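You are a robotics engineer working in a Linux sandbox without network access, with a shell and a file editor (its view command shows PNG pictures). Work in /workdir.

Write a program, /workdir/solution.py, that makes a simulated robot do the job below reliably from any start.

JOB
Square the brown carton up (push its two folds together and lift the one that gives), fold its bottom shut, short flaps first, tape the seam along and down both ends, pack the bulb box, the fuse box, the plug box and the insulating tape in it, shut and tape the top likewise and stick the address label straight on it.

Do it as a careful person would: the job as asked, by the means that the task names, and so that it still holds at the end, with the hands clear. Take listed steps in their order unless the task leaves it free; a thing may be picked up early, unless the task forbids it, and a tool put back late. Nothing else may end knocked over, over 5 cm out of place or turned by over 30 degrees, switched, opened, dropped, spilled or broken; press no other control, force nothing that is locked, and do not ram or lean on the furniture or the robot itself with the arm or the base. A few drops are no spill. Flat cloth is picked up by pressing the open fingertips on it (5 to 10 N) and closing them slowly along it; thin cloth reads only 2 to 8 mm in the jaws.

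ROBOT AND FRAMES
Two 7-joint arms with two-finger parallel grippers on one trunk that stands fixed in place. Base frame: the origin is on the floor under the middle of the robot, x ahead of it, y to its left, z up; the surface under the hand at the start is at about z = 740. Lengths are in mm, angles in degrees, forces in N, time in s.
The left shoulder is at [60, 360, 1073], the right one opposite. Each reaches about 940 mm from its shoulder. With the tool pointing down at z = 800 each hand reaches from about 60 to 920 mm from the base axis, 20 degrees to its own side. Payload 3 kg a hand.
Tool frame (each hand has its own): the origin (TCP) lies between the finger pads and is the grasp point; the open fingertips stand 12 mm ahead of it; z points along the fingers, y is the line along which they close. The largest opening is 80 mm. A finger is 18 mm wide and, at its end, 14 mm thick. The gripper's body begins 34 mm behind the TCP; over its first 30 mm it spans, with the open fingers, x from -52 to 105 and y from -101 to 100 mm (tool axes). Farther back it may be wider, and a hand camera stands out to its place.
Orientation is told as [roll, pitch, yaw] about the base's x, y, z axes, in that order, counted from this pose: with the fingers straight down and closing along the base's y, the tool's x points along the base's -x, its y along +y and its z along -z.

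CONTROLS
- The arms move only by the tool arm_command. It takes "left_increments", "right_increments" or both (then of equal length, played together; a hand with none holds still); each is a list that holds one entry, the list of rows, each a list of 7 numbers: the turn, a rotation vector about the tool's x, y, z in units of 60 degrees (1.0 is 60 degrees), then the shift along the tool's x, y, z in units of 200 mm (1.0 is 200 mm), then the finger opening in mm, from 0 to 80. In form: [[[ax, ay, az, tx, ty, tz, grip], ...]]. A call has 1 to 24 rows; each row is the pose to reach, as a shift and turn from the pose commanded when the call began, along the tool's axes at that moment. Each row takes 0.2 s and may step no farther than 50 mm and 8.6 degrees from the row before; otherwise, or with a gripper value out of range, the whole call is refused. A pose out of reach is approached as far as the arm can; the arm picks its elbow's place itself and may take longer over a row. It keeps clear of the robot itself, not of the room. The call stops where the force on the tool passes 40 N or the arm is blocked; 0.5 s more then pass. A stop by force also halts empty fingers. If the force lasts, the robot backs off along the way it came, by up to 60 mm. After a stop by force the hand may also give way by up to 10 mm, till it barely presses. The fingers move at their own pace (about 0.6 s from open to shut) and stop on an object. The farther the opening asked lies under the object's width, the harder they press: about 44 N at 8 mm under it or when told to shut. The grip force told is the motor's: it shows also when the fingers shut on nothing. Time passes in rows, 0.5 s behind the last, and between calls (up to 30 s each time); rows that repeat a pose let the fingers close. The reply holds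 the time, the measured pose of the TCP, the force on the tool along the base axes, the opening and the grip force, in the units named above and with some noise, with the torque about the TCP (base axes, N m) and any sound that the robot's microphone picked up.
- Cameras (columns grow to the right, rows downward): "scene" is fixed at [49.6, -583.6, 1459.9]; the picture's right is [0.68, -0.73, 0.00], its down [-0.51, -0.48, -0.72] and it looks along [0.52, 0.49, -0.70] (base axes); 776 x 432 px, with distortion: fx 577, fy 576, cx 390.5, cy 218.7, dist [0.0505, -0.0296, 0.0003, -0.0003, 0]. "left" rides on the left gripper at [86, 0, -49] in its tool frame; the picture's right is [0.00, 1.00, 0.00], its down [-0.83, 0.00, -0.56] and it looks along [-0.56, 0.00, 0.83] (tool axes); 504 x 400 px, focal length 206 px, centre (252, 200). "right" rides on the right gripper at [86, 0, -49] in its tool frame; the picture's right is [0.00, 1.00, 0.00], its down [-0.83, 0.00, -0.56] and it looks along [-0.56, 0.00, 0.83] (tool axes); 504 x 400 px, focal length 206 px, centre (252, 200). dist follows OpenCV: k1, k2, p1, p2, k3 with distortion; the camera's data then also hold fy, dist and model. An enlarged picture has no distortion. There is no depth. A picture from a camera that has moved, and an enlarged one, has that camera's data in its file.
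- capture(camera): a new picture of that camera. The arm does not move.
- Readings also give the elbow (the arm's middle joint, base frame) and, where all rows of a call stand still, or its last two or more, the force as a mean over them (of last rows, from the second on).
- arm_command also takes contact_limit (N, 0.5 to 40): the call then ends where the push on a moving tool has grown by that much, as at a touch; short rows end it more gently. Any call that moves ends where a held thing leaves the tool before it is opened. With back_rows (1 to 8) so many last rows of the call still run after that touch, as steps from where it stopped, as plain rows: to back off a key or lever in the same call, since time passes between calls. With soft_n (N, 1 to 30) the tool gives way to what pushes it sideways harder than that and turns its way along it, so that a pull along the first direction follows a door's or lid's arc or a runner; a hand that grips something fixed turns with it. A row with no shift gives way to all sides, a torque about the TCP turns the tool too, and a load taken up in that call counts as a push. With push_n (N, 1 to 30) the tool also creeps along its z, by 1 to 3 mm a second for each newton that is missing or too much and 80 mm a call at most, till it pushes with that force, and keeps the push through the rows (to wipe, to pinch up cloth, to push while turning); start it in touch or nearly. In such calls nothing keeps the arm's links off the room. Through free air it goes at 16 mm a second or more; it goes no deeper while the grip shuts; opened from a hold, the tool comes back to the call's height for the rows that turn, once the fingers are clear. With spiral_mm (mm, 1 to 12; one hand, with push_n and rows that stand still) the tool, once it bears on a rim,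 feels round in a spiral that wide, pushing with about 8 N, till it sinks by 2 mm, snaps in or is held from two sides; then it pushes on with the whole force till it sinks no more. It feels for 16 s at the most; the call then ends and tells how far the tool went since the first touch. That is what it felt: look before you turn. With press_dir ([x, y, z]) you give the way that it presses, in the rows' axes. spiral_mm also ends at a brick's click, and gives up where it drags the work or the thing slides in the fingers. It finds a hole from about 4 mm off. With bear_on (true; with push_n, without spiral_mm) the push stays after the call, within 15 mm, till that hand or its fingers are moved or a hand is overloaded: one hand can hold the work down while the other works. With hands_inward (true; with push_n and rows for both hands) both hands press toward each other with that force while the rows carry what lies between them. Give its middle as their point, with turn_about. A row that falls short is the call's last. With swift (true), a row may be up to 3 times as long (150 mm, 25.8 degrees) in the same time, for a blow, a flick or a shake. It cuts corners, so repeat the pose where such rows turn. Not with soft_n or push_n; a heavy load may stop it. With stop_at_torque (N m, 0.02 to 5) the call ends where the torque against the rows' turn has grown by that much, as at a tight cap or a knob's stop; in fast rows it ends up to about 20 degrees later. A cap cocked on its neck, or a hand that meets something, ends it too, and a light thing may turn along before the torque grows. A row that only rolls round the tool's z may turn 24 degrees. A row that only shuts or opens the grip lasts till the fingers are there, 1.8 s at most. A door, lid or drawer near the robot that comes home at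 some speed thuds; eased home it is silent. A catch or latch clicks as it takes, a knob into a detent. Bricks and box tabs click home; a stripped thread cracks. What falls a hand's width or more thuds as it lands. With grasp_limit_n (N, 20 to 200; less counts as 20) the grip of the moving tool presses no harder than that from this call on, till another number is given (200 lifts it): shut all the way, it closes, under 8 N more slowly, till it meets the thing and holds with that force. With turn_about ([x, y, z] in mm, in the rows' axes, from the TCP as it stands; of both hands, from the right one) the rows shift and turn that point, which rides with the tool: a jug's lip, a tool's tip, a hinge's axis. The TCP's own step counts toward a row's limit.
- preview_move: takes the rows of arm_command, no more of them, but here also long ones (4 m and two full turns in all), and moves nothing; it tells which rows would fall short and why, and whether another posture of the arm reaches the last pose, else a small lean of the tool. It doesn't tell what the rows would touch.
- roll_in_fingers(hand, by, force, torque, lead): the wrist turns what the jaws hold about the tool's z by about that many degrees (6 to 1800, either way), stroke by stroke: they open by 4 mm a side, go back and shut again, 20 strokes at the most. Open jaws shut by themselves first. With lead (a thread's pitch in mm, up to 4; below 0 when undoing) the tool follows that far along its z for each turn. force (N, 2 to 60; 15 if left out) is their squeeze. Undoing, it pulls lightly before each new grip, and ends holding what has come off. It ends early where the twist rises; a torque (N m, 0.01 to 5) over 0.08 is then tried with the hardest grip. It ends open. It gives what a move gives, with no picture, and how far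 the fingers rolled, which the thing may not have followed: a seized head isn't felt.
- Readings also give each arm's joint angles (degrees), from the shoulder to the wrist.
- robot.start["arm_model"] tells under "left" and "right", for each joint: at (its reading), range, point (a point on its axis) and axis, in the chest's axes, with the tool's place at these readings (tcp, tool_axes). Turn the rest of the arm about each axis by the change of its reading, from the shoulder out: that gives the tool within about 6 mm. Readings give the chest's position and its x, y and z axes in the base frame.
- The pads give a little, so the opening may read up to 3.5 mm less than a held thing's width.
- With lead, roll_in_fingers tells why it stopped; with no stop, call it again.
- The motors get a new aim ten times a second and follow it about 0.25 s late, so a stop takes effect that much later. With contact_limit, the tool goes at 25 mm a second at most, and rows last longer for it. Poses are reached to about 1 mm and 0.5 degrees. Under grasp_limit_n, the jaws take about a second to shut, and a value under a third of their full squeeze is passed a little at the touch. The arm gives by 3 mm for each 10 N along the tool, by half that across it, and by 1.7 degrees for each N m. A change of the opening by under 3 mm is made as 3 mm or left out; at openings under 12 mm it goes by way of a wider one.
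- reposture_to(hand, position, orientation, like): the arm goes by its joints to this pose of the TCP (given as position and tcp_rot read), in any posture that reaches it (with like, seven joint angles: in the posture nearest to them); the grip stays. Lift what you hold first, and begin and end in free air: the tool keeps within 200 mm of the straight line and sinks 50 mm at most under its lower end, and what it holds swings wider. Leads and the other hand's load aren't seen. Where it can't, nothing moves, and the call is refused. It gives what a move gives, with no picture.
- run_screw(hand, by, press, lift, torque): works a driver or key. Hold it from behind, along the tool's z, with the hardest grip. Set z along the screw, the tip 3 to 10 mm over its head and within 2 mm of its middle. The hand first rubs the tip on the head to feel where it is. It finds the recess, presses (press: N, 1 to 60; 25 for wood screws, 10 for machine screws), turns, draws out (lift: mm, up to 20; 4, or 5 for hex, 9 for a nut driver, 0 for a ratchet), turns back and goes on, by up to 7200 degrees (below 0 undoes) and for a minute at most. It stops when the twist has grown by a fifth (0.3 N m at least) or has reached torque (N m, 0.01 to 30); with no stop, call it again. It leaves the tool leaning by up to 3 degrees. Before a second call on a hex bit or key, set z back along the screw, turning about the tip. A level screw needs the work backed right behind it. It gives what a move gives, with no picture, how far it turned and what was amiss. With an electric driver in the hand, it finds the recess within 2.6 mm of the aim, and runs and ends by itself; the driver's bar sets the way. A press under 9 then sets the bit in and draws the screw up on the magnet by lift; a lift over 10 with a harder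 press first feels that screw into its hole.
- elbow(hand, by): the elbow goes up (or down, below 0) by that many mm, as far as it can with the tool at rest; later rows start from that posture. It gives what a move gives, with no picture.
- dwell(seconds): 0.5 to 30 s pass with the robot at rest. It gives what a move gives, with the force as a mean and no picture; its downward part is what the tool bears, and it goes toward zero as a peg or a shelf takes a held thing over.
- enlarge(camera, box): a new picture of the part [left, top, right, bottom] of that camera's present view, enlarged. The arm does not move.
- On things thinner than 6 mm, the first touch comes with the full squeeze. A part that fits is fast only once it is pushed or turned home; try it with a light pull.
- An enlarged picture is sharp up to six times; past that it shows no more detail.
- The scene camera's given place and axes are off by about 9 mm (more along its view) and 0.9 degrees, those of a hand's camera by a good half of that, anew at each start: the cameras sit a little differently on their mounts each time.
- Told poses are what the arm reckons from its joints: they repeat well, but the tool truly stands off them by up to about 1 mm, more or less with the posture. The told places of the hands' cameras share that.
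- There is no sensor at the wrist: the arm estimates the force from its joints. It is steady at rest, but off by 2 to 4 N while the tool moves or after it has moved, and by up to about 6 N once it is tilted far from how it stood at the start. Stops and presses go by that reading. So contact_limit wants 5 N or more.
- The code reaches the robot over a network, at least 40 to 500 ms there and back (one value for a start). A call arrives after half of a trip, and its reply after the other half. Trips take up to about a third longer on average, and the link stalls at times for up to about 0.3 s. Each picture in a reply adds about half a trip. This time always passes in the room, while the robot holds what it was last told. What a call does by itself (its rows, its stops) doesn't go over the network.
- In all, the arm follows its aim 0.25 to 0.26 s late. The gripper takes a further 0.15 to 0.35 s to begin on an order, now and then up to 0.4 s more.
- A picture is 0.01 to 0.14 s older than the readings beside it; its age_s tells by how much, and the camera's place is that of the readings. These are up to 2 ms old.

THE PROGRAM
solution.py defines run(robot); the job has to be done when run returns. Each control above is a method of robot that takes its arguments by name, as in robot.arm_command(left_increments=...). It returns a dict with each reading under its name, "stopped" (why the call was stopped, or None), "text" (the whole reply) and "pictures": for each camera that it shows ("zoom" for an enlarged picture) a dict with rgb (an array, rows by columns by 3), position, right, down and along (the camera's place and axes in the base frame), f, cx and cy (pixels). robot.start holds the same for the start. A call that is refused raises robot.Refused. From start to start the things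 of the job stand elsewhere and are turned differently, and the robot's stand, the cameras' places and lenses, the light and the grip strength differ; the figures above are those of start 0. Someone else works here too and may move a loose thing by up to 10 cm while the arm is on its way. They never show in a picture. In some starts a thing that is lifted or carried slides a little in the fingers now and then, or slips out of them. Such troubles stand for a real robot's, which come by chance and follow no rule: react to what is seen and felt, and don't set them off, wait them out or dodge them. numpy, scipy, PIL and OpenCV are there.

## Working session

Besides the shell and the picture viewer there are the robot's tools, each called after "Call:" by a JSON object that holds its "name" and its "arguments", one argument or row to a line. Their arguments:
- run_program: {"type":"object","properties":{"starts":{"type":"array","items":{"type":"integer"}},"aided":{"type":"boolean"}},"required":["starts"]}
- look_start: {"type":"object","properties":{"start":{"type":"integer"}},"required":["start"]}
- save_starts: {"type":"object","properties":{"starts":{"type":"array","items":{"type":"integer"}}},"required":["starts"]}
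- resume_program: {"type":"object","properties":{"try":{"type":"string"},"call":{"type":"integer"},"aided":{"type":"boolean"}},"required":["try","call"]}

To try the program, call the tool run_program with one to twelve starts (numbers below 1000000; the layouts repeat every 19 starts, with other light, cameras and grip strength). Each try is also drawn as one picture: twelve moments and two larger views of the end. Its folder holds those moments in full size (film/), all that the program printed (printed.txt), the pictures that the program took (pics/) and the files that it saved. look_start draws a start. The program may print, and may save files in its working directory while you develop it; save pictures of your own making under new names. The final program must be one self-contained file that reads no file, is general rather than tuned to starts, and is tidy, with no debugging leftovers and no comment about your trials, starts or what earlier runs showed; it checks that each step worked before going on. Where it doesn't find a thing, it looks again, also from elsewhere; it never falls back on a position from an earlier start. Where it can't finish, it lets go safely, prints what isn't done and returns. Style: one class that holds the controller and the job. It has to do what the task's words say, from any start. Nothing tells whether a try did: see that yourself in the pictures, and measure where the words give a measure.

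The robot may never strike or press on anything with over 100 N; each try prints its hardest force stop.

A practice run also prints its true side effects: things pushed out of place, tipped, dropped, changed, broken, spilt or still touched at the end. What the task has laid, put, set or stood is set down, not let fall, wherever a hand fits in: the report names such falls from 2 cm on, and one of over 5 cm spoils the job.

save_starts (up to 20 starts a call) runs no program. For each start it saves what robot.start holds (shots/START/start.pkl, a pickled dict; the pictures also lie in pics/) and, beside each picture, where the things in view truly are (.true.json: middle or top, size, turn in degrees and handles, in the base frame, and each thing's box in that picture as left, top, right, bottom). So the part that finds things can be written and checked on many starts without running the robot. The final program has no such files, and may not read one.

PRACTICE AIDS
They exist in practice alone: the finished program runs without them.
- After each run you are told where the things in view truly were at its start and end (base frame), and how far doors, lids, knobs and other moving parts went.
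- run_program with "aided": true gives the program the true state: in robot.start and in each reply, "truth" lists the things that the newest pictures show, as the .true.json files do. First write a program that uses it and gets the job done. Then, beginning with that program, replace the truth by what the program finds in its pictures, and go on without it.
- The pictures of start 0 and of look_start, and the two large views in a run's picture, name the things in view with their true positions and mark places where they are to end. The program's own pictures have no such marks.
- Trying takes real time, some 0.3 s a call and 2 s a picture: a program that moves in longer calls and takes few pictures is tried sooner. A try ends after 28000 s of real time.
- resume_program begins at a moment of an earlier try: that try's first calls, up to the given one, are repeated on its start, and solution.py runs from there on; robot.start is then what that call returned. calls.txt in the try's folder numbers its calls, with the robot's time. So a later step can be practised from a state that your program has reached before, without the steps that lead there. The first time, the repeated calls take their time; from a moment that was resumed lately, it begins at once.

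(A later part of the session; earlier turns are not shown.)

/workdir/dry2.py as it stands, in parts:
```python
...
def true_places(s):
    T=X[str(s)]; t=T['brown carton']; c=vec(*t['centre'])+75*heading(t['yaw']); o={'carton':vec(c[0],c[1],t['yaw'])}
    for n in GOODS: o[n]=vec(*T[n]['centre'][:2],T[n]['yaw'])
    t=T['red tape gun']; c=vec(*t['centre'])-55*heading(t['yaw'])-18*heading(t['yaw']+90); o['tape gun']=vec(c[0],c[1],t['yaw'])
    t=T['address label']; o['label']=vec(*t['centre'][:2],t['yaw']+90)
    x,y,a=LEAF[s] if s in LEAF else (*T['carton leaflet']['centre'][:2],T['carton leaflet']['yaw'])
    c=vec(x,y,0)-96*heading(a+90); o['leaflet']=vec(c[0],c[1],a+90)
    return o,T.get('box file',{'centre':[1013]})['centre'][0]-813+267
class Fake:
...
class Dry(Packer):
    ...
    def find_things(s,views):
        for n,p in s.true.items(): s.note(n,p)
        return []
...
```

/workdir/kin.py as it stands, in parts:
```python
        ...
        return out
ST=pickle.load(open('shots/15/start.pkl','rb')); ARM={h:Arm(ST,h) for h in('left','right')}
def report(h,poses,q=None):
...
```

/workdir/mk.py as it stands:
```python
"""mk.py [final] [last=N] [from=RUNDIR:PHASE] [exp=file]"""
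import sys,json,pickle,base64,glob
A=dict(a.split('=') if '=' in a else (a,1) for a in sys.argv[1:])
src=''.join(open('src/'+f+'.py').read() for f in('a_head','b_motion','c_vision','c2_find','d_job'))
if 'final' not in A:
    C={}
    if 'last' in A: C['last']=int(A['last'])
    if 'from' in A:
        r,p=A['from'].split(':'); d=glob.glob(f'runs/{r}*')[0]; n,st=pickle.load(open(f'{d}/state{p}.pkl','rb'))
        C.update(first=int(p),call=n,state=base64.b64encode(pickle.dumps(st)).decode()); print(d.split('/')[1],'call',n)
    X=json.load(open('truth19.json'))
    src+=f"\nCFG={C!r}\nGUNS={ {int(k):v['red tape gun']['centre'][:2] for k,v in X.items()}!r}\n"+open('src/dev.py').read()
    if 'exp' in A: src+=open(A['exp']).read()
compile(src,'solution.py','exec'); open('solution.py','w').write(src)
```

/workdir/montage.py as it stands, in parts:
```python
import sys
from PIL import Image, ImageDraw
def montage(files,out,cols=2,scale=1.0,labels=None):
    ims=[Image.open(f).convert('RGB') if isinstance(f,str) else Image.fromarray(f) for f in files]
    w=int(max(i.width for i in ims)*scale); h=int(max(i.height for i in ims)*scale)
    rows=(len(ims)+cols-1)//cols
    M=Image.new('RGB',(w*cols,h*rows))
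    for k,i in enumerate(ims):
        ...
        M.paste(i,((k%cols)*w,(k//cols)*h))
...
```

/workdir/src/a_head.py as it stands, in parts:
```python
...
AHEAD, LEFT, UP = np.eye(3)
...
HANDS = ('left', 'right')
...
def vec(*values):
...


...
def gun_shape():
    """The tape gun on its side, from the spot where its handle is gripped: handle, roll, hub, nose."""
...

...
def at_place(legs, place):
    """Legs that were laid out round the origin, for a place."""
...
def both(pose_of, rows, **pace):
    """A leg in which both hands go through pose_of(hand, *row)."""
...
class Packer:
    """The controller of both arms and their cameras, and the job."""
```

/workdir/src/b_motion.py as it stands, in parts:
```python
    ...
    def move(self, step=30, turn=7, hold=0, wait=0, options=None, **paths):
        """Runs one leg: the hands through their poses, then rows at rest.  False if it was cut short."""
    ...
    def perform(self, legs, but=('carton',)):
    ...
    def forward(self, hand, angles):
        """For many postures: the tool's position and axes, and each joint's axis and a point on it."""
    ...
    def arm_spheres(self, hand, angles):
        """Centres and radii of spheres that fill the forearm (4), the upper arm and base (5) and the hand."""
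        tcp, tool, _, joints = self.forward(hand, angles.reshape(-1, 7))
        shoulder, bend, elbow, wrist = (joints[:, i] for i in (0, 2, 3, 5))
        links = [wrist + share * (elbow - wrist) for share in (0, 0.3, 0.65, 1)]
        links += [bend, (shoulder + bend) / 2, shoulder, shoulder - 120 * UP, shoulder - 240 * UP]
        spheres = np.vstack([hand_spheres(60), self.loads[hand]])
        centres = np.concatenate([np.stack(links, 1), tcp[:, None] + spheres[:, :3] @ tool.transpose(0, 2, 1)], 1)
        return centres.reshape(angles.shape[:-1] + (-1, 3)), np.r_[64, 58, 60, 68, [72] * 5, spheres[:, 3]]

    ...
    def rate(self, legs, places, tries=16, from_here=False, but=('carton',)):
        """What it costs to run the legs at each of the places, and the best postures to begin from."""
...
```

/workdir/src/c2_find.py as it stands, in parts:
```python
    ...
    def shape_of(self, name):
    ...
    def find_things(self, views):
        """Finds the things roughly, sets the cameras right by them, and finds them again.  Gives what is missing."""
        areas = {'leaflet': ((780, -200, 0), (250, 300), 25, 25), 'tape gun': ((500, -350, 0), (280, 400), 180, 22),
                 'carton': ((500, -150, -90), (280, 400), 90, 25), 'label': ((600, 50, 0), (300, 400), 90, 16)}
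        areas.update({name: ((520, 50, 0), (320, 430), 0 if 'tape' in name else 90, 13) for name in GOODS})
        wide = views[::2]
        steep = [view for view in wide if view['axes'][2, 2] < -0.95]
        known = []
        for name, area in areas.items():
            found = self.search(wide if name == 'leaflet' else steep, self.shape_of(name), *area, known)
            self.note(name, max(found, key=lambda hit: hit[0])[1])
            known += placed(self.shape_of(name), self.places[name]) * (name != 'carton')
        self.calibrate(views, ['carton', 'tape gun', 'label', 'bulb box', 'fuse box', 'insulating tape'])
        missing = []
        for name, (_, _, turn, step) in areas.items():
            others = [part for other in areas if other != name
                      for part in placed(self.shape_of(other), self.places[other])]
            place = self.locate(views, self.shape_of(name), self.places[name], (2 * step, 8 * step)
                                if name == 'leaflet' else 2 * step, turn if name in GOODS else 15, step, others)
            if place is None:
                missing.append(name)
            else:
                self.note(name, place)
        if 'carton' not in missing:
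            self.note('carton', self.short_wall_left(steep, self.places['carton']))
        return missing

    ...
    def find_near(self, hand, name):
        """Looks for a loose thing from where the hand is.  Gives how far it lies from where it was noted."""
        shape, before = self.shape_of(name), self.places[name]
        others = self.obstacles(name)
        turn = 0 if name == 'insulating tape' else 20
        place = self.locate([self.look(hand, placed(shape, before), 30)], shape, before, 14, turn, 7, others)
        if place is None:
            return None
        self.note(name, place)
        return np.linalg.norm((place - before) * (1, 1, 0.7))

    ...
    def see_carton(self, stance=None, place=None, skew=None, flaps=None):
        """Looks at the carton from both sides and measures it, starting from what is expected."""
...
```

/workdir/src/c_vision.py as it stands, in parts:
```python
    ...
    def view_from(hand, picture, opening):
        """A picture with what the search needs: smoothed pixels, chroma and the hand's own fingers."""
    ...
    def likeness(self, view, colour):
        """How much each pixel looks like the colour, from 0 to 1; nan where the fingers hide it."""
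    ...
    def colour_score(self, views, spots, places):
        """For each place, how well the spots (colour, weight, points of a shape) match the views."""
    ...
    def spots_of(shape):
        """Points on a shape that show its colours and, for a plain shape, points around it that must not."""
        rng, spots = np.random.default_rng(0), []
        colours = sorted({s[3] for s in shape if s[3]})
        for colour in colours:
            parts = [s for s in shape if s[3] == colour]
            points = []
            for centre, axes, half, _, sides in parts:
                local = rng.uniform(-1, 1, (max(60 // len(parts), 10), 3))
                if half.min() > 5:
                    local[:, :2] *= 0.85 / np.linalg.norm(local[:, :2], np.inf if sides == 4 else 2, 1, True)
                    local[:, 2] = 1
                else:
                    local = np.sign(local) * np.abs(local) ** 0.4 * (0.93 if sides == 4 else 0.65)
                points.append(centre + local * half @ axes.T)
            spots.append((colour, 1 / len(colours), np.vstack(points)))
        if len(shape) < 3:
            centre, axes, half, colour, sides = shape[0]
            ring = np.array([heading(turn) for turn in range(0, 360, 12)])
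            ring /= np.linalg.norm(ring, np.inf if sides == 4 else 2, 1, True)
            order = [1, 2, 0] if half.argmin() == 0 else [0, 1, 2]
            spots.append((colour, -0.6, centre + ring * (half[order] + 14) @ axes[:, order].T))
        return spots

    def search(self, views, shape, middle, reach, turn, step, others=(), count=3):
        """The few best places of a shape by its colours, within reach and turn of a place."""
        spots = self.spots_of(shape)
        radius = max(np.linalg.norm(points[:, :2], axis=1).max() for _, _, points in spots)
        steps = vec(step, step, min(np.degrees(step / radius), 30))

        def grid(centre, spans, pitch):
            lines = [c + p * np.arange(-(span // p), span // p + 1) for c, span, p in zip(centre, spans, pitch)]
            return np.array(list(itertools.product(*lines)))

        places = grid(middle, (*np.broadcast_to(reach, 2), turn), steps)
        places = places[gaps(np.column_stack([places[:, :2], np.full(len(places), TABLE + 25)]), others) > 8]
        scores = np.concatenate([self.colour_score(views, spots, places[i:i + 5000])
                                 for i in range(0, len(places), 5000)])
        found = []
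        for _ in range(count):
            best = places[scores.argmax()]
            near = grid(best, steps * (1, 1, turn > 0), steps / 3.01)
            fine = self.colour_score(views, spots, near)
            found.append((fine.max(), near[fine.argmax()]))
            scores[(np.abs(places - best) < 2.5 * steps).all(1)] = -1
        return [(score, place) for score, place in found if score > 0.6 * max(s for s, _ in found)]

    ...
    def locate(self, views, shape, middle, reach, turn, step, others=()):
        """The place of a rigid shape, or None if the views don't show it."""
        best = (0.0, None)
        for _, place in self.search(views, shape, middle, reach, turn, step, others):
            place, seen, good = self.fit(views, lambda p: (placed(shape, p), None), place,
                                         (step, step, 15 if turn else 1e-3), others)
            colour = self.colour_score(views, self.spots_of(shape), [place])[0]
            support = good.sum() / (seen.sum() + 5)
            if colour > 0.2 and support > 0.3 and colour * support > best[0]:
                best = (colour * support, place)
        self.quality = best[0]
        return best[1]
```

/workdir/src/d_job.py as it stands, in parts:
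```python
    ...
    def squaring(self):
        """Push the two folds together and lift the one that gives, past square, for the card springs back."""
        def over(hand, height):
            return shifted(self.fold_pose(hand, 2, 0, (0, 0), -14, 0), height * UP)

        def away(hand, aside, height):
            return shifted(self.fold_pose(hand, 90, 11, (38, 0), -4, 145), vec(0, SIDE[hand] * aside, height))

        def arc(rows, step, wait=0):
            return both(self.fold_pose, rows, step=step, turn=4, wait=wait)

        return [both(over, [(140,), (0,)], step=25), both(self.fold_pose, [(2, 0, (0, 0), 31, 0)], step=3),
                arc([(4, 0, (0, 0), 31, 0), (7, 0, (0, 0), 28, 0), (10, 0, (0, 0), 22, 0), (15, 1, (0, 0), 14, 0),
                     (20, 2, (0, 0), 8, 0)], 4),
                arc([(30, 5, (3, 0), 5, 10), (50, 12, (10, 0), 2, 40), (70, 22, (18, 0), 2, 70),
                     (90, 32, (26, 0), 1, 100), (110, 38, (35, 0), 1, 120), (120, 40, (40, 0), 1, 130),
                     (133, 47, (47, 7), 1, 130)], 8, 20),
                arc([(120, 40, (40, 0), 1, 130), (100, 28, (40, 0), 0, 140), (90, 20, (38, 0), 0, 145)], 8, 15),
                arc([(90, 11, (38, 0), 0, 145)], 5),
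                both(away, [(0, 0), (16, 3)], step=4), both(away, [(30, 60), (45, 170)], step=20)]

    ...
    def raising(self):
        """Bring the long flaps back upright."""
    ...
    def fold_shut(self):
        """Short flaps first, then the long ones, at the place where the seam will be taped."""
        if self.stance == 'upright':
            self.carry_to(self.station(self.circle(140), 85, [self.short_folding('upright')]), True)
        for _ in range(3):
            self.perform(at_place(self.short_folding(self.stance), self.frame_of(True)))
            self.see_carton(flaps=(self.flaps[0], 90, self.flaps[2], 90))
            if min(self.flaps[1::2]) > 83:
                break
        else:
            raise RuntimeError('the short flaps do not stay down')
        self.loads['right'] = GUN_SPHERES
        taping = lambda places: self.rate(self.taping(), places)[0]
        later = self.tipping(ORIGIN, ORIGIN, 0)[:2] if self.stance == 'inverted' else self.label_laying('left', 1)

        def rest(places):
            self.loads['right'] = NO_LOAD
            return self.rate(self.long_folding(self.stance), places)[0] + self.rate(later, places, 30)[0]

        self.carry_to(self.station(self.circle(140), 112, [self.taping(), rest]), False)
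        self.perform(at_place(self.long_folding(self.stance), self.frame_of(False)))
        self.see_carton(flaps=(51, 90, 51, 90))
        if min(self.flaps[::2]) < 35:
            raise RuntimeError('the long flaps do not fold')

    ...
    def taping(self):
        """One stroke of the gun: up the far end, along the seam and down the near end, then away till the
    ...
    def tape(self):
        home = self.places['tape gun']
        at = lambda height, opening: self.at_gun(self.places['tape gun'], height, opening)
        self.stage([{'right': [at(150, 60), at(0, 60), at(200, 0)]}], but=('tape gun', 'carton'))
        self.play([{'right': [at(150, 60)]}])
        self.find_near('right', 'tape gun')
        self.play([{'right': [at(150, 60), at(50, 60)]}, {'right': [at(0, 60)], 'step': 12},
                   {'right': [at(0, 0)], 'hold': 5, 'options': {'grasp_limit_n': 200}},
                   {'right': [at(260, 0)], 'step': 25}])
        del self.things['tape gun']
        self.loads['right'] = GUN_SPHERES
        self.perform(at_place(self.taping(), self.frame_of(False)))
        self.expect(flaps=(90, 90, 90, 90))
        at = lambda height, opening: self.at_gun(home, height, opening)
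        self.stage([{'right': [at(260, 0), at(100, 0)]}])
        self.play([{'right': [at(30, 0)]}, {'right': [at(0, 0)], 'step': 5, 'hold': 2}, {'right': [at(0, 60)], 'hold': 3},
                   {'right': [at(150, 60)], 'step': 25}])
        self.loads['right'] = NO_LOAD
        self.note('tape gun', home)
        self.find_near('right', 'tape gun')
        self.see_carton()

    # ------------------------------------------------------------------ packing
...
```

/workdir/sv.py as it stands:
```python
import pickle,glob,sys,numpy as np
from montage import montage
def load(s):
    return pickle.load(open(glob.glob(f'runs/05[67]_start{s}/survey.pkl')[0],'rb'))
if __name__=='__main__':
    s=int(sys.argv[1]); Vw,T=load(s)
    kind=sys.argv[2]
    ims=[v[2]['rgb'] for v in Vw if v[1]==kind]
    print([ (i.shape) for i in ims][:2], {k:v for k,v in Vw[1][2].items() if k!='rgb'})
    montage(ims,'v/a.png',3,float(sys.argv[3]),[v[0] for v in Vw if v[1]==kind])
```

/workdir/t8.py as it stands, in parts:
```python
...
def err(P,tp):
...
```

```bash
cd /workdir; cat > t10.py <<'E'
"""offline survey on a run's pictures: t10.py RUN..."""
from dry2 import *
from t8 import err
import glob
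from PIL import Image
np.set_printoptions(precision=1)
def run_views(P,d,n=None):
    out=[];hand=None
    for f in sorted(glob.glob(d+'/pics/*.json'))[3:]:
        j=json.load(open(f)); k=f.split('_')[-1][:-5]
        if k!='zoom': hand=k
        j['rgb']=np.array(Image.open(f[:-5]+'.png').convert('RGB')); out.append(P.view_from(hand,j,80))
        if n and len(out)>=n: break
    return out
def prep(r):
    d=glob.glob(f'runs/{r}')[0]; s=int(d.split('start')[1])%19
    P=Packer(Fake(pickle.load(open(f'shots/{s}/start.pkl','rb')))); return P,run_views(P,d,18),true_places(s)[0]
if __name__=='__main__':
  for r in sys.argv[1:]:
    P,views,tp=prep(r); t=time.time()
    m=P.find_things(views); print(r,m,err(P,tp),f'{time.time()-t:.0f}s',flush=True)
E
cat > /tmp/a.py <<'E'
import sys; sys.path.insert(0,'/workdir')
from t10 import *
P,views,tp=prep('063_start15')
wide=views[::2]; steep=[v for v in wide if v['axes'][2,2]<-0.95]
print(tp['tape gun'])
sh=gun_shape()
for sc,p in P.search(steep,sh,(500,-350,0),(280,400),180,22,[],6): print(round(sc,2),p)
print([ (c,round(P.colour_score(steep,[(c,1,pts)],[tp['tape gun']])[0],2)) for c,w,pts in P.spots_of(sh)])
ims=[]
for v in steep[:2]:
    im=v['rgb'].astype('uint8').copy(); ims.append(im)
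    l=np.dstack([np.nan_to_num(P.likeness(v,c)) for c in('red','orange','wood')]); ims.append((l*255).astype('uint8'))
from montage import montage
montage(ims,'v/a.png',2,1.2)
E
python3 /tmp/a.py
```

```text
[ 466.4 -605.2   11. ]
0.64 [ 632.  -614.   128.4]
0.63 [ 463.3 -584.6   -0. ]
0.6 [ 470.7 -511.3  -44.8]
0.76 [ 463.4 -599.4    9. ]
0.54 [ 610.  -482.  -143.3]
0.59 [ 646.7 -562.6  161.3]
[('orange', np.float64(0.65)), ('red', np.float64(0.86))]
```

View /workdir/v/a.png

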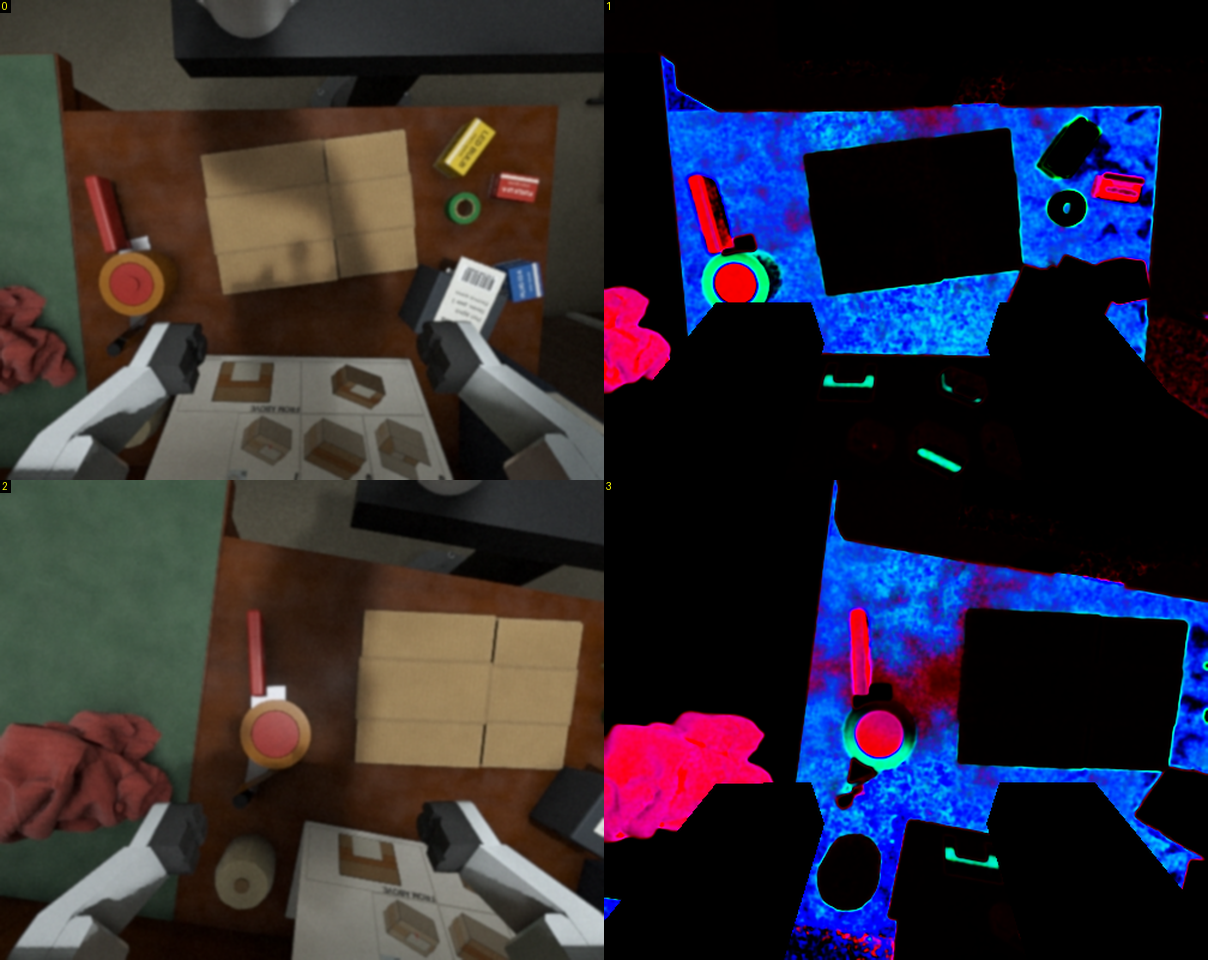

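```bash
cd /workdir; sed -i 's/        if len(shape) < 3:/        if len(shape) < 5:/; s/def search(self, views, shape, middle, reach, turn, step, others=(), count=3):/def search(self, views, shape, middle, reach, turn, step, others=(), count=3):/' src/c_vision.py
python3 - <<'E'
import re
p='/workdir/src/c2_find.py'; s=open(p).read()
s=s.replace("self.shape_of(name), *area, known)","self.shape_of(name), *area, known, 8)")
open(p,'w').write(s)
E
python3 /tmp/a.py; grep -h "^\(69\|70\) " runs/063_start15/log.txt | cut -c1-400; cat > /tmp/b.py <<'E'
import sys; sys.path.insert(0,'/workdir')
from dry2 import *
import re,glob
P=Packer(Fake(pickle.load(open('shots/15/start.pkl','rb'))))
def own(h,q):
    c,r=P.arm_spheres(h,vec(*q)[None]); 
    d=np.linalg.norm(c[0,4:9,None]-c[0,None,:],axis=-1)-r[4:9,None]-r[None]
    return d[:,9:].min(), d[2:,0].min(), np.unravel_index(d[:,9:].argmin(),d[:,9:].shape)
res=[]
for f in glob.glob('runs/0[2-6]*/log.txt'):
    for l in open(f):
        for h,p,q in re.findall(r'\|([lr])\w* \[([^]]*)\].*?q\[([^]]*)\]',l):
            try: q=[float(x) for x in q.replace(',',' ').split()]
            except: continue
            if len(q)==7 and q[3]>150: res.append((*own('left' if h=='l' else 'right',q)[:2],q,p,'body' in l,f[5:8]))
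res.sort(key=lambda r:r[0])
for r in res[:8]: print(round(r[0]),round(r[1]),*r[2:])
res.sort(key=lambda r:r[1])
for r in res[:8]: print(round(r[0]),round(r[1]),*r[2:])
E
python3 /tmp/b.py; grep -l "robot's body" runs/*/log.txt
```

```text
[ 466.4 -605.2   11. ]
0.55 [ 470.7 -511.3  -44.8]
0.54 [ 610.  -482.  -143.3]
0.6 [ 639.3 -606.7  134.3]
0.54 [ 456.  -562.7  -14.9]
0.59 [ 646.7 -562.6  161.3]
0.5 [ 551.4 -658.    71.7]
[('orange', np.float64(0.65)), ('red', np.float64(0.86)), ('red', np.float64(0.13))]
69 arm_com t122   |l [338 -142 777] [0 4 -90] F[0 0 -2] T[-0.14 0.05 0.02] w11.7 g0 q[37 37 23 117 -28 35 -10] |r [336 -371 780] [0 4 90] F[0 -2 1] T[0.21 0.14 -0.13] w12.5 g0 q[113 -15 -134 166 -83 15 -29]
70 arm_com t122   |l [338 -142 805] [0 4 -90] F[0 0 -2] T[0.0 0.07 -0.04] w11.7 g0 q[36 34 25 118 -26 38 -11] |r [336 -371 780] [0 4 90] F[-1 -1 1] T[0.18 0.07 -0.16] w12.5 g0 q[113 -15 -134 166 -83 15 -29] >>right hand out of reach, approached as far as the arm can: row 1 (row 1: the arm would meet the robot's body; short by 29.0 mm and 0.0 degrees)
27 111 [-141.0, 38.0, 92.0, 168.0, 20.0, 86.0, 15.0] 239.7 -311.5 977.6 False 049
32 99 [-151.0, 51.0, 95.0, 170.0, 13.0, 88.0, 2.0] 224.9 -315.0 1004.3 False 049
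34 99 [-147.0, 48.0, 91.0, 170.0, 12.0, 86.0, 0.0] 228.6 -314.4 988.8 False 049
34 105 [-141.0, 41.0, 84.0, 169.0, 12.0, 85.0, 0.0] 217.6 -317.2 958.0 False 049
35 107 [-136.0, 44.0, 77.0, 168.0, 8.0, 81.0, -7.0] 219.1 -316.6 938.5 False 049
38 122 [-136.0, 35.0, 93.0, 166.0, 26.0, 86.0, 26.0] 258.2 -306.2 983.6 False 049
43 105 [-146.0, 51.0, 94.0, 169.0, 15.0, 86.0, 2.0] 240.1 -311.0 1003.6 False 049
51 111 [-141.0, 48.0, 89.0, 168.0, 14.0, 83.0, 0.0] 242.4 -309.9 984.7 False 049
95 82 [-13.0, -67.0, 2.0, 173.0, 50.0, 65.0, -20.0] 341.7 -299.6 1097.2 False 058
95 82 [-13.0, -67.0, 2.0, 173.0, 50.0, 65.0, -20.0] 342.0 -300.1 1096.9 False 058
123 87 [1.0, 9.0, 1.0, 170.0, -24.0, 0.0, 27.0] 357.1 -308.8 780.0 False 024
126 91 [8.0, 14.0, -5.0, 168.0, -25.0, -3.0, 28.0] 357.0 -309.3 764.3 False 024
125 91 [4.0, 14.0, -5.0, 168.0, -26.0, -3.0, 26.0] 359.8 -322.8 764.1 False 024
127 91 [8.0, 14.0, -6.0, 168.0, -24.0, -3.0, 28.0] 358.6 -310.2 764.3 False 024
132 94 [1.0, 9.0, 1.0, 169.0, -23.0, 0.0, 26.0] 357.2 -309.3 779.3 False 024
95 97 [-46.0, -98.0, 131.0, 159.0, 161.0, 46.0, -42.0] 441.6 -299.3 785.3 False 022
runs/063_start15/log.txt
```

```bash
cd /workdir; cat > /tmp/b.py <<'E'
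import sys; sys.path.insert(0,'/workdir')
from dry2 import *
import re,glob
P=Packer(Fake(pickle.load(open('shots/15/start.pkl','rb'))))
def own(h,q):
    tcp,tool,ax,j=P.forward(h,vec(*q)[None]); c,r=P.arm_spheres(h,vec(*q)[None]); w,e=j[0,5],j[0,3]
    return [min(np.linalg.norm(c[0,4:9]-(w+sh*(e-w)+k*75*ax[0,5]),axis=1).min() for sh in(0,.15,.3)) for k in(1,-1)]
print(own('right',[113,-15,-134,166,-83,15,-29]), P.forward('right',vec(113,-15,-134,166,-83,15,-29)[None])[3])
res=[]
for f in glob.glob('runs/0[2-6]*/log.txt'):
    for l in open(f):
        for h,p,q in re.findall(r'\|([lr])\w* \[([^]]*)\].*?q\[([^]]*)\]',l):
            try: q=[float(x) for x in q.replace(',',' ').split()]
            except: continue
            if len(q)==7 and q[3]>150: res.append((*own('left' if h=='l' else 'right',q),q,p,'body' in l,f[5:8]))
for k in(0,1):
  res.sort(key=lambda r:r[k])
  for r in res[:5]: print(round(r[0]),round(r[1]),*r[2:])
E
python3 /tmp/b.py
```

```text
[np.float64(141.20986722897058), np.float64(284.8549048372678)] [[[  60. -360. 1073.]
  [  60. -360. 1073.]
  [  92. -435. 1378.]
  [ 168. -463. 1364.]
  [ 292. -437.  992.]
  [ 292. -437.  992.]
  [ 336. -369.  879.]]]
141 285 [113.0, -15.0, -134.0, 166.0, -83.0, 15.0, -29.0] 336 -371 780 False 063
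141 285 [113.0, -15.0, -134.0, 166.0, -83.0, 15.0, -29.0] 336 -371 780 True 063
150 291 [96.0, -31.0, -121.0, 164.0, -96.0, 30.0, -23.0] 338 -371 765 False 063
179 236 [1.0, 9.0, 1.0, 170.0, -24.0, 0.0, 27.0] 357.1 -308.8 780.0 False 024
185 240 [1.0, 9.0, 1.0, 169.0, -23.0, 0.0, 26.0] 357.2 -309.3 779.3 False 024
252 129 [-46.0, -98.0, 131.0, 159.0, 161.0, 46.0, -42.0] 441.6 -299.3 785.3 False 022
273 132 [-60.0, -81.0, 31.0, 169.0, 73.0, 106.0, -38.0] 342.4 -299.6 1096.7 False 058
273 132 [-60.0, -81.0, 31.0, 169.0, 73.0, 106.0, -38.0] 342.2 -299.9 1096.7 False 058
254 132 [-46.0, -98.0, 130.0, 159.0, 160.0, 46.0, -42.0] 441.9 -299.4 784.0 False 022
243 135 [-13.0, -67.0, 2.0, 173.0, 50.0, 65.0, -20.0] 341.7 -299.6 1097.2 False 058
```

```bash
cd /workdir; python3 - <<'E'
p='/workdir/src/c2_find.py'; s=open(p).read()
s=s.replace("'tape gun': ((500, -350, 0), (280, 400), 180, 22)","'tape gun': ((500, -350, 0), (280, 400), 180, 12)")
open(p,'w').write(s)
p='/workdir/src/c_vision.py'; s=open(p).read()
old=s[s.index("        scores = np.concatenate([self.colour_score(views, spots, places[i:i + 5000])"):s.index("        found = []\n        for _ in range(count)")]
new='''        few = [(colour, weight, points[::6]) for colour, weight, points in spots]
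        rough = np.concatenate([self.colour_score(views, few, places[i:i + 20000]) for i in range(0, len(places), 20000)])
        places = places[rough.argsort()[-4000:]]
        scores = self.colour_score(views, spots, places)
'''
s=s.replace(old,new)
open(p,'w').write(s)
p='/workdir/src/b_motion.py'; s=open(p).read()
s=s.replace('''the upper arm and base (5) and the hand."""
        tcp, tool, _, joints =''','''the upper arm and base (5), then the
        bulge beside the wrist, the hand and its load."""
        tcp, tool, axes, joints =''')
s=s.replace("shoulder - 120 * UP, shoulder - 240 * UP]\n","shoulder - 120 * UP, shoulder - 240 * UP]\n        links += [wrist + 0.15 * (elbow - wrist) + 75 * axes[:, 5]]\n")
s=s.replace("[72] * 5, spheres[:, 3]]","[72] * 5, 50, spheres[:, 3]]")
open(p,'w').write(s)
p='/workdir/src/d_job.py'; s=open(p).read()
s=s.replace("return [both(over, [(140,), (0,)], step=25), both(self.fold_pose, [(2, 0, (0, 0), 31, 0)], step=3),",
"return [both(over, [(140,), (16,)], step=25), both(over, [(0,)], step=4, hold=1),\n                both(self.fold_pose, [(2, 0, (0, 0), 31, 0)], step=3),")
s=s.replace("""(90, 20, (38, 0), 0, 145)], 8, 15),
                arc([(90, 11, (38, 0), 0, 145)], 5),""","""(90, 20, (38, 0), 0, 145)], 8),
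                arc([(90, 11, (38, 0), 0, 145)], 5),""")
open(p,'w').write(s)
E
sed -i 's/180,22,\[\],6/180,12,[],6/' /tmp/a.py; python3 /tmp/a.py; (python3 t10.py 063_start15 063_start1 063_start8 > d0.txt &  python3 t8.py 'range(0,19,2)' > d1.txt; wait; cat d0.txt d1.txt)
```

```text
[ 466.4 -605.2   11. ]
0.67 [ 464.  -606.    11.4]
0.62 [ 644.  -582.   148.2]
0.62 [ 640.  -594.   140.1]
0.59 [ 644.  -534.   177.5]
0.56 [ 460.  -534.   -29.3]
0.55 [ 468. -514.  -44.]
[('orange', np.float64(0.65)), ('red', np.float64(0.86)), ('red', np.float64(0.13))]
063_start15 []  5s
063_start1 []  5s
063_start8 []  5s
0 []  desk -17 7s
2 []  desk -17 7s
4 [] tape gun[ 1.6  4.  -0.9] leaflet[  1.3 -47.4  -1.6] desk -16 7s
6 [] tape gun[ 0.5  2.7 -0.3] desk -12 6s
8 []  desk -16 6s
10 [] tape gun[ 0.3  3.6 -0.7] desk -15 6s
12 []  desk -12 7s
14 [] plug box[-0.7  8.4 88.7] tape gun[ 0.9  2.6 -0.7] desk -18 6s
16 []  desk -17 6s
18 [] tape gun[-1.1  4.5 -0.9] desk -18 6s
```

```bash
cd /workdir; python3 - <<'E'
p='/workdir/src/c2_find.py'; s=open(p).read()
old=s[s.index("            place = self.locate(views, self.shape_of(name), self.places[name], (2 * step, 8 * step)"):s.index("            if place is None:\n                missing.append(name)")]
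new='''            reach = {'leaflet': (50, 200), 'tape gun': 200}.get(name, 2 * step)
            place = self.locate(views, self.shape_of(name), self.places[name], reach,
                                15 if name in ('leaflet', 'carton', 'label') else turn, step, others)
'''
s=s.replace(old,new)
s=s.replace("turn = 0 if name == 'insulating tape' else 20\n","turn = {'insulating tape': 0, 'plug box': 90}.get(name, 20)\n")
open(p,'w').write(s)
p='/workdir/src/c_vision.py'; s=open(p).read()
s=s.replace("self.search(views, shape, middle, reach, turn, step, others):\n            place, seen","self.search(views, shape, middle, reach, turn, step, others, 5):\n            place, seen")
open(p,'w').write(s)
p='/workdir/src/d_job.py'; s=open(p).read()
s=s.replace("""        taping = lambda places: self.rate(self.taping(), places)[0]
""","")
s=s.replace("""        self.see_carton()
        self.perform(at_place(self.raising()""","""        self.move(options={'grasp_limit_n': 200}, **{hand: [self.aim[hand]] for hand in HANDS})
        self.see_carton()
        self.perform(at_place(self.raising()""")
open(p,'w').write(s)
E
(python3 t10.py 063_start15 063_start1 063_start8 > d0.txt &  python3 t8.py 'range(1,19,2)' > d1.txt; wait; cat d0.txt d1.txt); python3 mk.py
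```

```text
063_start15 []  8s
063_start1 []  8s
063_start8 []  9s
1 []  desk -17 10s
3 [] tape gun[ 1.2  2.7 -0.2] desk -16 10s
5 []  desk -19 10s
7 []  desk -18 10s
9 []  desk -18 10s
11 []  desk -17 10s
13 [] label[-2.6 -0.8  0.3] leaflet[ 8.2  4.  -5.1] desk -20 9s
15 []  desk -12 9s
17 []  desk -15 9s
```

Call:
{"name": "run_program", "arguments": {
  "starts": [1,2,8,15],
  "aided": true
}}

```text
start 1: the program ran to its end; ended at 389 s after 197 calls; force stops 1, the hardest at 54 N; side effects: tape gun is still touched; picture: runs/064_start1/film.png
truly, at the start (base frame, mm): brown carton middle [483.0, -180.0, 742.0], turned -90.0 degrees; bulb box middle [356.0, -7.0, 760.0], turned -16.0 degrees; brown carton inside top [438.0, -180.0, 818.0], turned -90.0 degrees; fuse box middle [368.0, 104.0, 752.0], turned -15.0 degrees; plug box middle [505.0, 132.0, 760.0], turned 32.0 degrees; insulating tape middle [505.0, -36.0, 749.0], turned -77.0 degrees; address label middle [608.0, 75.0, 815.0], turned -90.0 degrees; label feeder middle [634.0, 75.0, 777.0], turned -90.0 degrees; brown carton back wall middle [483.0, -330.0, 751.0], turned to 178.0 degrees (shut 90.0, open 0.0); brown carton back bottom flap middle [394.0, -330.0, 751.0], turned to 0.0 degrees (shut 90.0, open 0.0); brown carton left wall middle [483.0, -145.0, 748.0], turned to 2.0 degrees (shut 90.0, open 0.0); brown carton right wall middle [483.0, -365.0, 744.0], turned to 2.0 degrees (shut 90.0, open 0.0); brown carton front bottom flap middle [394.0, -180.0, 742.0], turned to 0.0 degrees (shut 90.0, open 0.0); brown carton back top flap middle [572.0, -330.0, 751.0], turned to 0.0 degrees (shut 90.0, open 0.0); brown carton left bottom flap middle [398.0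, -145.0, 748.0], turned to 0.0 degrees (shut 90.0, open 0.0); brown carton right bottom flap middle [398.0, -365.0, 744.0], turned to -0.0 degrees (shut 90.0, open 0.0)
truly, at the end (base frame, mm): brown carton middle [364.0, -280.0, 866.0], turned -169.0 degrees; bulb box middle [356.0, -7.0, 760.0], turned -16.0 degrees; fuse box middle [368.0, 104.0, 752.0], turned -15.0 degrees; plug box middle [505.0, 132.0, 760.0], turned 32.0 degrees; insulating tape middle [505.0, -36.0, 749.0], turned -77.0 degrees; address label middle [608.0, 75.0, 815.0], turned -90.0 degrees; red tape gun middle [384.0, -354.0, 1080.0], turned 24.0 degrees; brown carton back bottom flap middle [383.0, -404.0, 944.0], turned to 46.2 degrees (shut 90.0, open 0.0); brown carton front bottom flap middle [372.0, -317.0, 917.0], turned to 90.3 degrees (shut 90.0, open 0.0); brown carton right bottom flap middle [304.0, -372.0, 912.0], turned to 91.3 degrees (shut 90.0, open 0.0); brown carton left bottom flap middle [448.0, -340.0, 913.0], turned to 90.3 degrees (shut 90.0, open 0.0); brown carton back wall middle [388.0, -432.0, 866.0], turned to 92.6 degrees (shut 90.0, open 0.0); brown carton right wall middle [266.0, -378.0, 866.0], turned to 87.4 degrees (shut 90.0, open 0.0); brown carton left wall middle [486.0, -334.0, 866.0], turned to 87.4 degrees (shut 90.0, open 0.0); brown carton right top flap middle [266.0, -377.0, 782.0], turned to -0.0 degrees (shut 90.0, open 0.0); brown carton back top flap middle [388.0, -431.0, 778.0], turned to 0.5 degrees (shut 90.0, open 0.0)
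truly, parts that move: brown carton back wall turns from 90 (shut) to 0 (open) degrees: 178 at the start, 45.7 to 178 on the way, 92.6 at the end; brown carton back bottom flap turns from 90 (shut) to 0 (open) degrees: 0 at the start, -0.8 to 88.5 on the way, 46.2 at the end; brown carton left wall turns from 90 (shut) to 0 (open) degrees: 2 at the start, 2 to 134.3 on the way, 87.4 at the end; brown carton right wall turns from 90 (shut) to 0 (open) degrees: 2 at the start, 2 to 134.3 on the way, 87.4 at the end; brown carton front bottom flap turns from 90 (shut) to 0 (open) degrees: 0 at the start, 0 to 90.4 on the way, 90.3 at the end; brown carton back top flap turns from 90 (shut) to 0 (open) degrees: 0 at the start, 0 to 0.7 on the way, 0.5 at the end; brown carton left bottom flap turns from 90 (shut) to 0 (open) degrees: 0 at the start, 0 to 145.6 on the way, 90.3 at the end; brown carton right bottom flap turns from 90 (shut) to 0 (open) degrees: -0 at the start, -0 to 150.7 on the way, 91.3 at the end
Stopped: a move was stopped: stopped (right hand): the force on the tool passed its limit at 54 N (the readings are from after the stop); the commanded pose is now the measured one. Not done: taping the bottom, turning it over, packing, folding the top, taping the top, labelling, end.

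start 2: the program ran to its end; ended at 605 s after 295 calls; force stops 0; side effects: parcel front top is still touched; spare plug is still touched; picture: runs/064_start2/film.png
truly, at the start (base frame, mm): brown carton middle [506.0, -113.0, 742.0], turned -53.0 degrees; bulb box middle [366.0, 139.0, 760.0], turned -1.0 degrees; brown carton inside top [471.0, -140.0, 818.0], turned -53.0 degrees; fuse box middle [394.0, 218.0, 752.0], turned 35.0 degrees; plug box middle [495.0, 236.0, 760.0], turned 6.0 degrees; insulating tape middle [486.0, 127.0, 749.0], turned -88.0 degrees; address label middle [608.0, 143.0, 815.0], turned -88.0 degrees; brown carton back bottom flap middle [526.0, -286.0, 751.0], turned to 0.0 degrees (shut 90.0, open 0.0); brown carton back wall middle [597.0, -232.0, 751.0], turned to 178.0 degrees (shut 90.0, open 0.0); brown carton right bottom flap middle [551.0, -311.0, 744.0], turned to -0.0 degrees (shut 90.0, open 0.0); brown carton front bottom flap middle [435.0, -167.0, 742.0], turned to 0.0 degrees (shut 90.0, open 0.0); brown carton left bottom flap middle [417.0, -136.0, 748.0], turned to 0.0 degrees (shut 90.0, open 0.0); brown carton back top flap middle [668.0, -178.0, 751.0], turned to 0.0 degrees (shut 90.0, open 0.0); red tape gun middle [494.0, -457.0, 769.0], turned 16.0 degrees; brown carton left wall middle [485.0, -85.0, 748.0], turned to 2.0 degrees (shut 90.0, open 0.0); brown carton front top flap middle [577.0, -59.0, 742.0], turned to 0.0 degrees (shut 90.0, open 0.0)
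truly, at the end (base frame, mm): brown carton middle [584.0, -90.0, 792.0], turned -1.0 degrees; bulb box middle [586.0, -189.0, 764.0], turned -92.0 degrees; fuse box middle [586.0, -189.0, 796.0], turned -1.0 degrees; plug box middle [586.0, -118.0, 814.0], turned -1.0 degrees; insulating tape middle [486.0, 127.0, 749.0], turned -88.0 degrees; address label middle [608.0, 143.0, 815.0], turned -88.0 degrees; brown carton front top flap middle [585.0, -59.0, 865.0], turned to -54.8 degrees (shut 90.0, open 0.0); brown carton front bottom flap middle [583.0, -129.0, 742.0], turned to 90.2 degrees (shut 90.0, open 0.0); brown carton left bottom flap middle [512.0, -164.0, 746.0], turned to 89.9 degrees (shut 90.0, open 0.0); brown carton right bottom flap middle [659.0, -170.0, 746.0], turned to 89.9 degrees (shut 90.0, open 0.0); brown carton back bottom flap middle [587.0, -206.0, 742.0], turned to 90.2 degrees (shut 90.0, open 0.0); brown carton left wall middle [474.0, -165.0, 792.0], turned to 87.8 degrees (shut 90.0, open 0.0); brown carton right wall middle [697.0, -170.0, 792.0], turned to 87.8 degrees (shut 90.0, open 0.0); brown carton left top flap middle [475.0, -165.0, 877.0], turned to 1.5 degrees (shut 90.0, open 0.0); brown carton right top flap middle [696.0, -170.0, 877.0], turned to 1.2 degrees (shut 90.0, open 0.0); brown carton back wall middle [586.0, -244.0, 792.0], turned to 92.2 degrees (shut 90.0, open 0.0)
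truly, parts that move: brown carton back bottom flap turns from 90 (shut) to 0 (open) degrees: 0 at the start, -0.8 to 90.3 on the way, 90.2 at the end; brown carton back wall turns from 90 (shut) to 0 (open) degrees: 178 at the start, 45.9 to 178 on the way, 92.2 at the end; brown carton right bottom flap turns from 90 (shut) to 0 (open) degrees: -0 at the start, -0 to 147.2 on the way, 89.9 at the end; brown carton front bottom flap turns from 90 (shut) to 0 (open) degrees: 0 at the start, 0 to 90.3 on the way, 90.2 at the end; brown carton left bottom flap turns from 90 (shut) to 0 (open) degrees: 0 at the start, 0 to 149.7 on the way, 89.9 at the end; brown carton back top flap turns from 90 (shut) to 0 (open) degrees: 0 at the start, -88.3 to 1.1 on the way, -51.5 at the end; brown carton left wall turns from 90 (shut) to 0 (open) degrees: 2 at the start, 2 to 134.1 on the way, 87.8 at the end; brown carton front top flap turns from 90 (shut) to 0 (open) degrees: 0 at the start, -87.1 to 2.1 on the way, -54.8 at the end
Stopped: the plug box does not go down. Not done: packing, folding the top, taping the top, labelling, end.

start 8: the program ran to its end; ended at 403 s after 194 calls; force stops 1, the hardest at 51 N; side effects: tape gun is still touched; picture: runs/064_start8/film.png
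truly, at the start (base frame, mm): brown carton middle [521.0, -150.0, 742.0], turned -77.0 degrees; bulb box middle [446.0, 64.0, 760.0], turned -59.0 degrees; brown carton inside top [478.0, -160.0, 818.0], turned -77.0 degrees; fuse box middle [413.0, 178.0, 752.0], turned -68.0 degrees; plug box middle [539.0, 159.0, 760.0], turned 160.0 degrees; insulating tape middle [549.0, 32.0, 749.0], turned -160.0 degrees; address label middle [661.0, 60.0, 815.0], turned -80.0 degrees; brown carton back top flap middle [642.0, -275.0, 751.0], turned to 0.0 degrees (shut 90.0, open 0.0); brown carton back wall middle [556.0, -296.0, 751.0], turned to 178.0 degrees (shut 90.0, open 0.0); brown carton right top flap middle [646.0, -310.0, 744.0], turned to -0.0 degrees (shut 90.0, open 0.0); brown carton right wall middle [564.0, -330.0, 744.0], turned to 2.0 degrees (shut 90.0, open 0.0); brown carton front top flap middle [607.0, -129.0, 742.0], turned to 0.0 degrees (shut 90.0, open 0.0); brown carton left top flap middle [596.0, -96.0, 748.0], turned to 0.0 degrees (shut 90.0, open 0.0); brown carton back bottom flap middle [469.0, -316.0, 751.0], turned to 0.0 degrees (shut 90.0, open 0.0); brown carton left wall middle [513.0, -116.0, 748.0], turned to 2.0 degrees (shut 90.0, open 0.0); brown carton right bottom flap middle [481.0, -350.0, 744.0], turned to -0.0 degrees (shut 90.0, open 0.0)
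truly, at the end (base frame, mm): brown carton middle [386.0, -302.0, 866.0], turned -172.0 degrees; bulb box middle [446.0, 64.0, 760.0], turned -59.0 degrees; fuse box middle [413.0, 178.0, 752.0], turned -68.0 degrees; plug box middle [539.0, 159.0, 760.0], turned 160.0 degrees; insulating tape middle [549.0, 32.0, 749.0], turned -160.0 degrees; address label middle [661.0, 60.0, 815.0], turned -80.0 degrees; red tape gun middle [379.0, -361.0, 1080.0], turned 29.0 degrees; brown carton back bottom flap middle [397.0, -425.0, 941.0], turned to 51.9 degrees (shut 90.0, open 0.0); brown carton right bottom flap middle [321.0, -390.0, 913.0], turned to 90.7 degrees (shut 90.0, open 0.0); brown carton front bottom flap middle [391.0, -339.0, 917.0], turned to 90.3 degrees (shut 90.0, open 0.0); brown carton left bottom flap middle [466.0, -366.0, 913.0], turned to 90.7 degrees (shut 90.0, open 0.0); brown carton right wall middle [283.0, -394.0, 866.0], turned to 87.4 degrees (shut 90.0, open 0.0); brown carton back wall middle [401.0, -454.0, 866.0], turned to 92.6 degrees (shut 90.0, open 0.0); brown carton left wall middle [504.0, -362.0, 866.0], turned to 87.4 degrees (shut 90.0, open 0.0); brown carton right top flap middle [283.0, -394.0, 782.0], turned to -0.0 degrees (shut 90.0, open 0.0); brown carton front top flap middle [386.0, -301.0, 778.0], turned to -0.4 degrees (shut 90.0, open 0.0)
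truly, parts that move: brown carton back top flap turns from 90 (shut) to 0 (open) degrees: 0 at the start, 0 to 1.5 on the way, 1.5 at the end; brown carton back wall turns from 90 (shut) to 0 (open) degrees: 178 at the start, 46.1 to 178 on the way, 92.6 at the end; brown carton right top flap turns from 90 (shut) to 0 (open) degrees: -0 at the start, -0 to -0 on the way, -0 at the end; brown carton right wall turns from 90 (shut) to 0 (open) degrees: 2 at the start, 2 to 133.9 on the way, 87.4 at the end; brown carton front top flap turns from 90 (shut) to 0 (open) degrees: 0 at the start, -1.6 to 1.3 on the way, -0.4 at the end; brown carton left top flap turns from 90 (shut) to 0 (open) degrees: 0 at the start, 0 to 0 on the way, 0 at the end; brown carton back bottom flap turns from 90 (shut) to 0 (open) degrees: 0 at the start, 0 to 88.9 on the way, 51.9 at the end; brown carton left wall turns from 90 (shut) to 0 (open) degrees: 2 at the start, 2 to 133.9 on the way, 87.4 at the end
Stopped: a move was stopped: stopped (right hand): the force on the tool passed its limit at 51 N (the readings are from after the stop); the commanded pose is now the measured one. Not done: taping the bottom, turning it over, packing, folding the top, taping the top, labelling, end.

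start 15: the program ran to its end; ended at 509 s after 243 calls; force stops 0; side effects: none; picture: runs/064_start15/film.png
truly, at the start (base frame, mm): brown carton middle [427.0, -180.0, 742.0], turned -83.0 degrees; bulb box middle [330.0, 7.0, 760.0], turned -36.0 degrees; brown carton inside top [383.0, -186.0, 818.0], turned -83.0 degrees; fuse box middle [395.0, 105.0, 752.0], turned -99.0 degrees; plug box middle [560.0, 116.0, 760.0], turned -168.0 degrees; insulating tape middle [430.0, 17.0, 749.0], turned 88.0 degrees; address label middle [575.0, -6.0, 815.0], turned -111.0 degrees; label feeder middle [599.0, -15.0, 777.0], turned -111.0 degrees; brown carton back top flap middle [533.0, -319.0, 751.0], turned to 0.0 degrees (shut 90.0, open 0.0); brown carton back wall middle [445.0, -329.0, 751.0], turned to 178.0 degrees (shut 90.0, open 0.0); box file middle [813.0, 65.0, 890.0], turned -88.0 degrees; brown carton right top flap middle [533.0, -354.0, 744.0], turned to -0.0 degrees (shut 90.0, open 0.0); brown carton right wall middle [449.0, -364.0, 744.0], turned to 2.0 degrees (shut 90.0, open 0.0); brown carton back bottom flap middle [356.0, -340.0, 751.0], turned to 0.0 degrees (shut 90.0, open 0.0); brown carton right bottom flap middle [364.0, -374.0, 744.0], turned to -0.0 degrees (shut 90.0, open 0.0); brown carton front top flap middle [515.0, -170.0, 742.0], turned to 0.0 degrees (shut 90.0, open 0.0)
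truly, at the end (base frame, mm): brown carton middle [482.0, -164.0, 792.0], turned 29.0 degrees; bulb box middle [330.0, 7.0, 760.0], turned -36.0 degrees; brown carton inside top [519.0, -231.0, 748.0], turned 29.0 degrees; fuse box middle [395.0, 105.0, 752.0], turned -99.0 degrees; plug box middle [560.0, 116.0, 760.0], turned -168.0 degrees; insulating tape middle [430.0, 17.0, 749.0], turned 88.0 degrees; address label middle [575.0, -6.0, 815.0], turned -111.0 degrees; brown carton left top flap middle [422.0, -285.0, 877.0], turned to -0.0 degrees (shut 90.0, open 0.0); brown carton left wall middle [422.0, -285.0, 792.0], turned to 89.1 degrees (shut 90.0, open 0.0); brown carton front top flap middle [482.0, -164.0, 881.0], turned to 1.1 degrees (shut 90.0, open 0.0); brown carton back top flap middle [558.0, -296.0, 881.0], turned to 1.0 degrees (shut 90.0, open 0.0); brown carton left bottom flap middle [455.0, -266.0, 746.0], turned to 90.0 degrees (shut 90.0, open 0.0); brown carton back wall middle [558.0, -297.0, 792.0], turned to 90.9 degrees (shut 90.0, open 0.0); brown carton front bottom flap middle [500.0, -197.0, 742.0], turned to 90.3 degrees (shut 90.0, open 0.0); brown carton back bottom flap middle [540.0, -263.0, 742.0], turned to 90.3 degrees (shut 90.0, open 0.0); brown carton right bottom flap middle [585.0, -195.0, 746.0], turned to 90.0 degrees (shut 90.0, open 0.0)
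truly, parts that move: brown carton back top flap turns from 90 (shut) to 0 (open) degrees: 0 at the start, 0 to 1.1 on the way, 1 at the end; brown carton back wall turns from 90 (shut) to 0 (open) degrees: 178 at the start, 46.1 to 178 on the way, 90.9 at the end; brown carton right top flap turns from 90 (shut) to 0 (open) degrees: -0 at the start, -0 to -0 on the way, -0 at the end; brown carton right wall turns from 90 (shut) to 0 (open) degrees: 2 at the start, 2 to 133.9 on the way, 89.1 at the end; brown carton back bottom flap turns from 90 (shut) to 0 (open) degrees: 0 at the start, -0.5 to 90.3 on the way, 90.3 at the end; brown carton right bottom flap turns from 90 (shut) to 0 (open) degrees: -0 at the start, -0 to 148.7 on the way, 90 at the end; brown carton front top flap turns from 90 (shut) to 0 (open) degrees: 0 at the start, 0 to 2.3 on the way, 1.1 at the end; brown carton front bottom flap turns from 90 (shut) to 0 (open) degrees: 0 at the start, 0 to 90.3 on the way, 90.3 at the end
Stopped: a move was stopped: out of reach. Not done: turning it over, packing, folding the top, taping the top, labelling, end.
```

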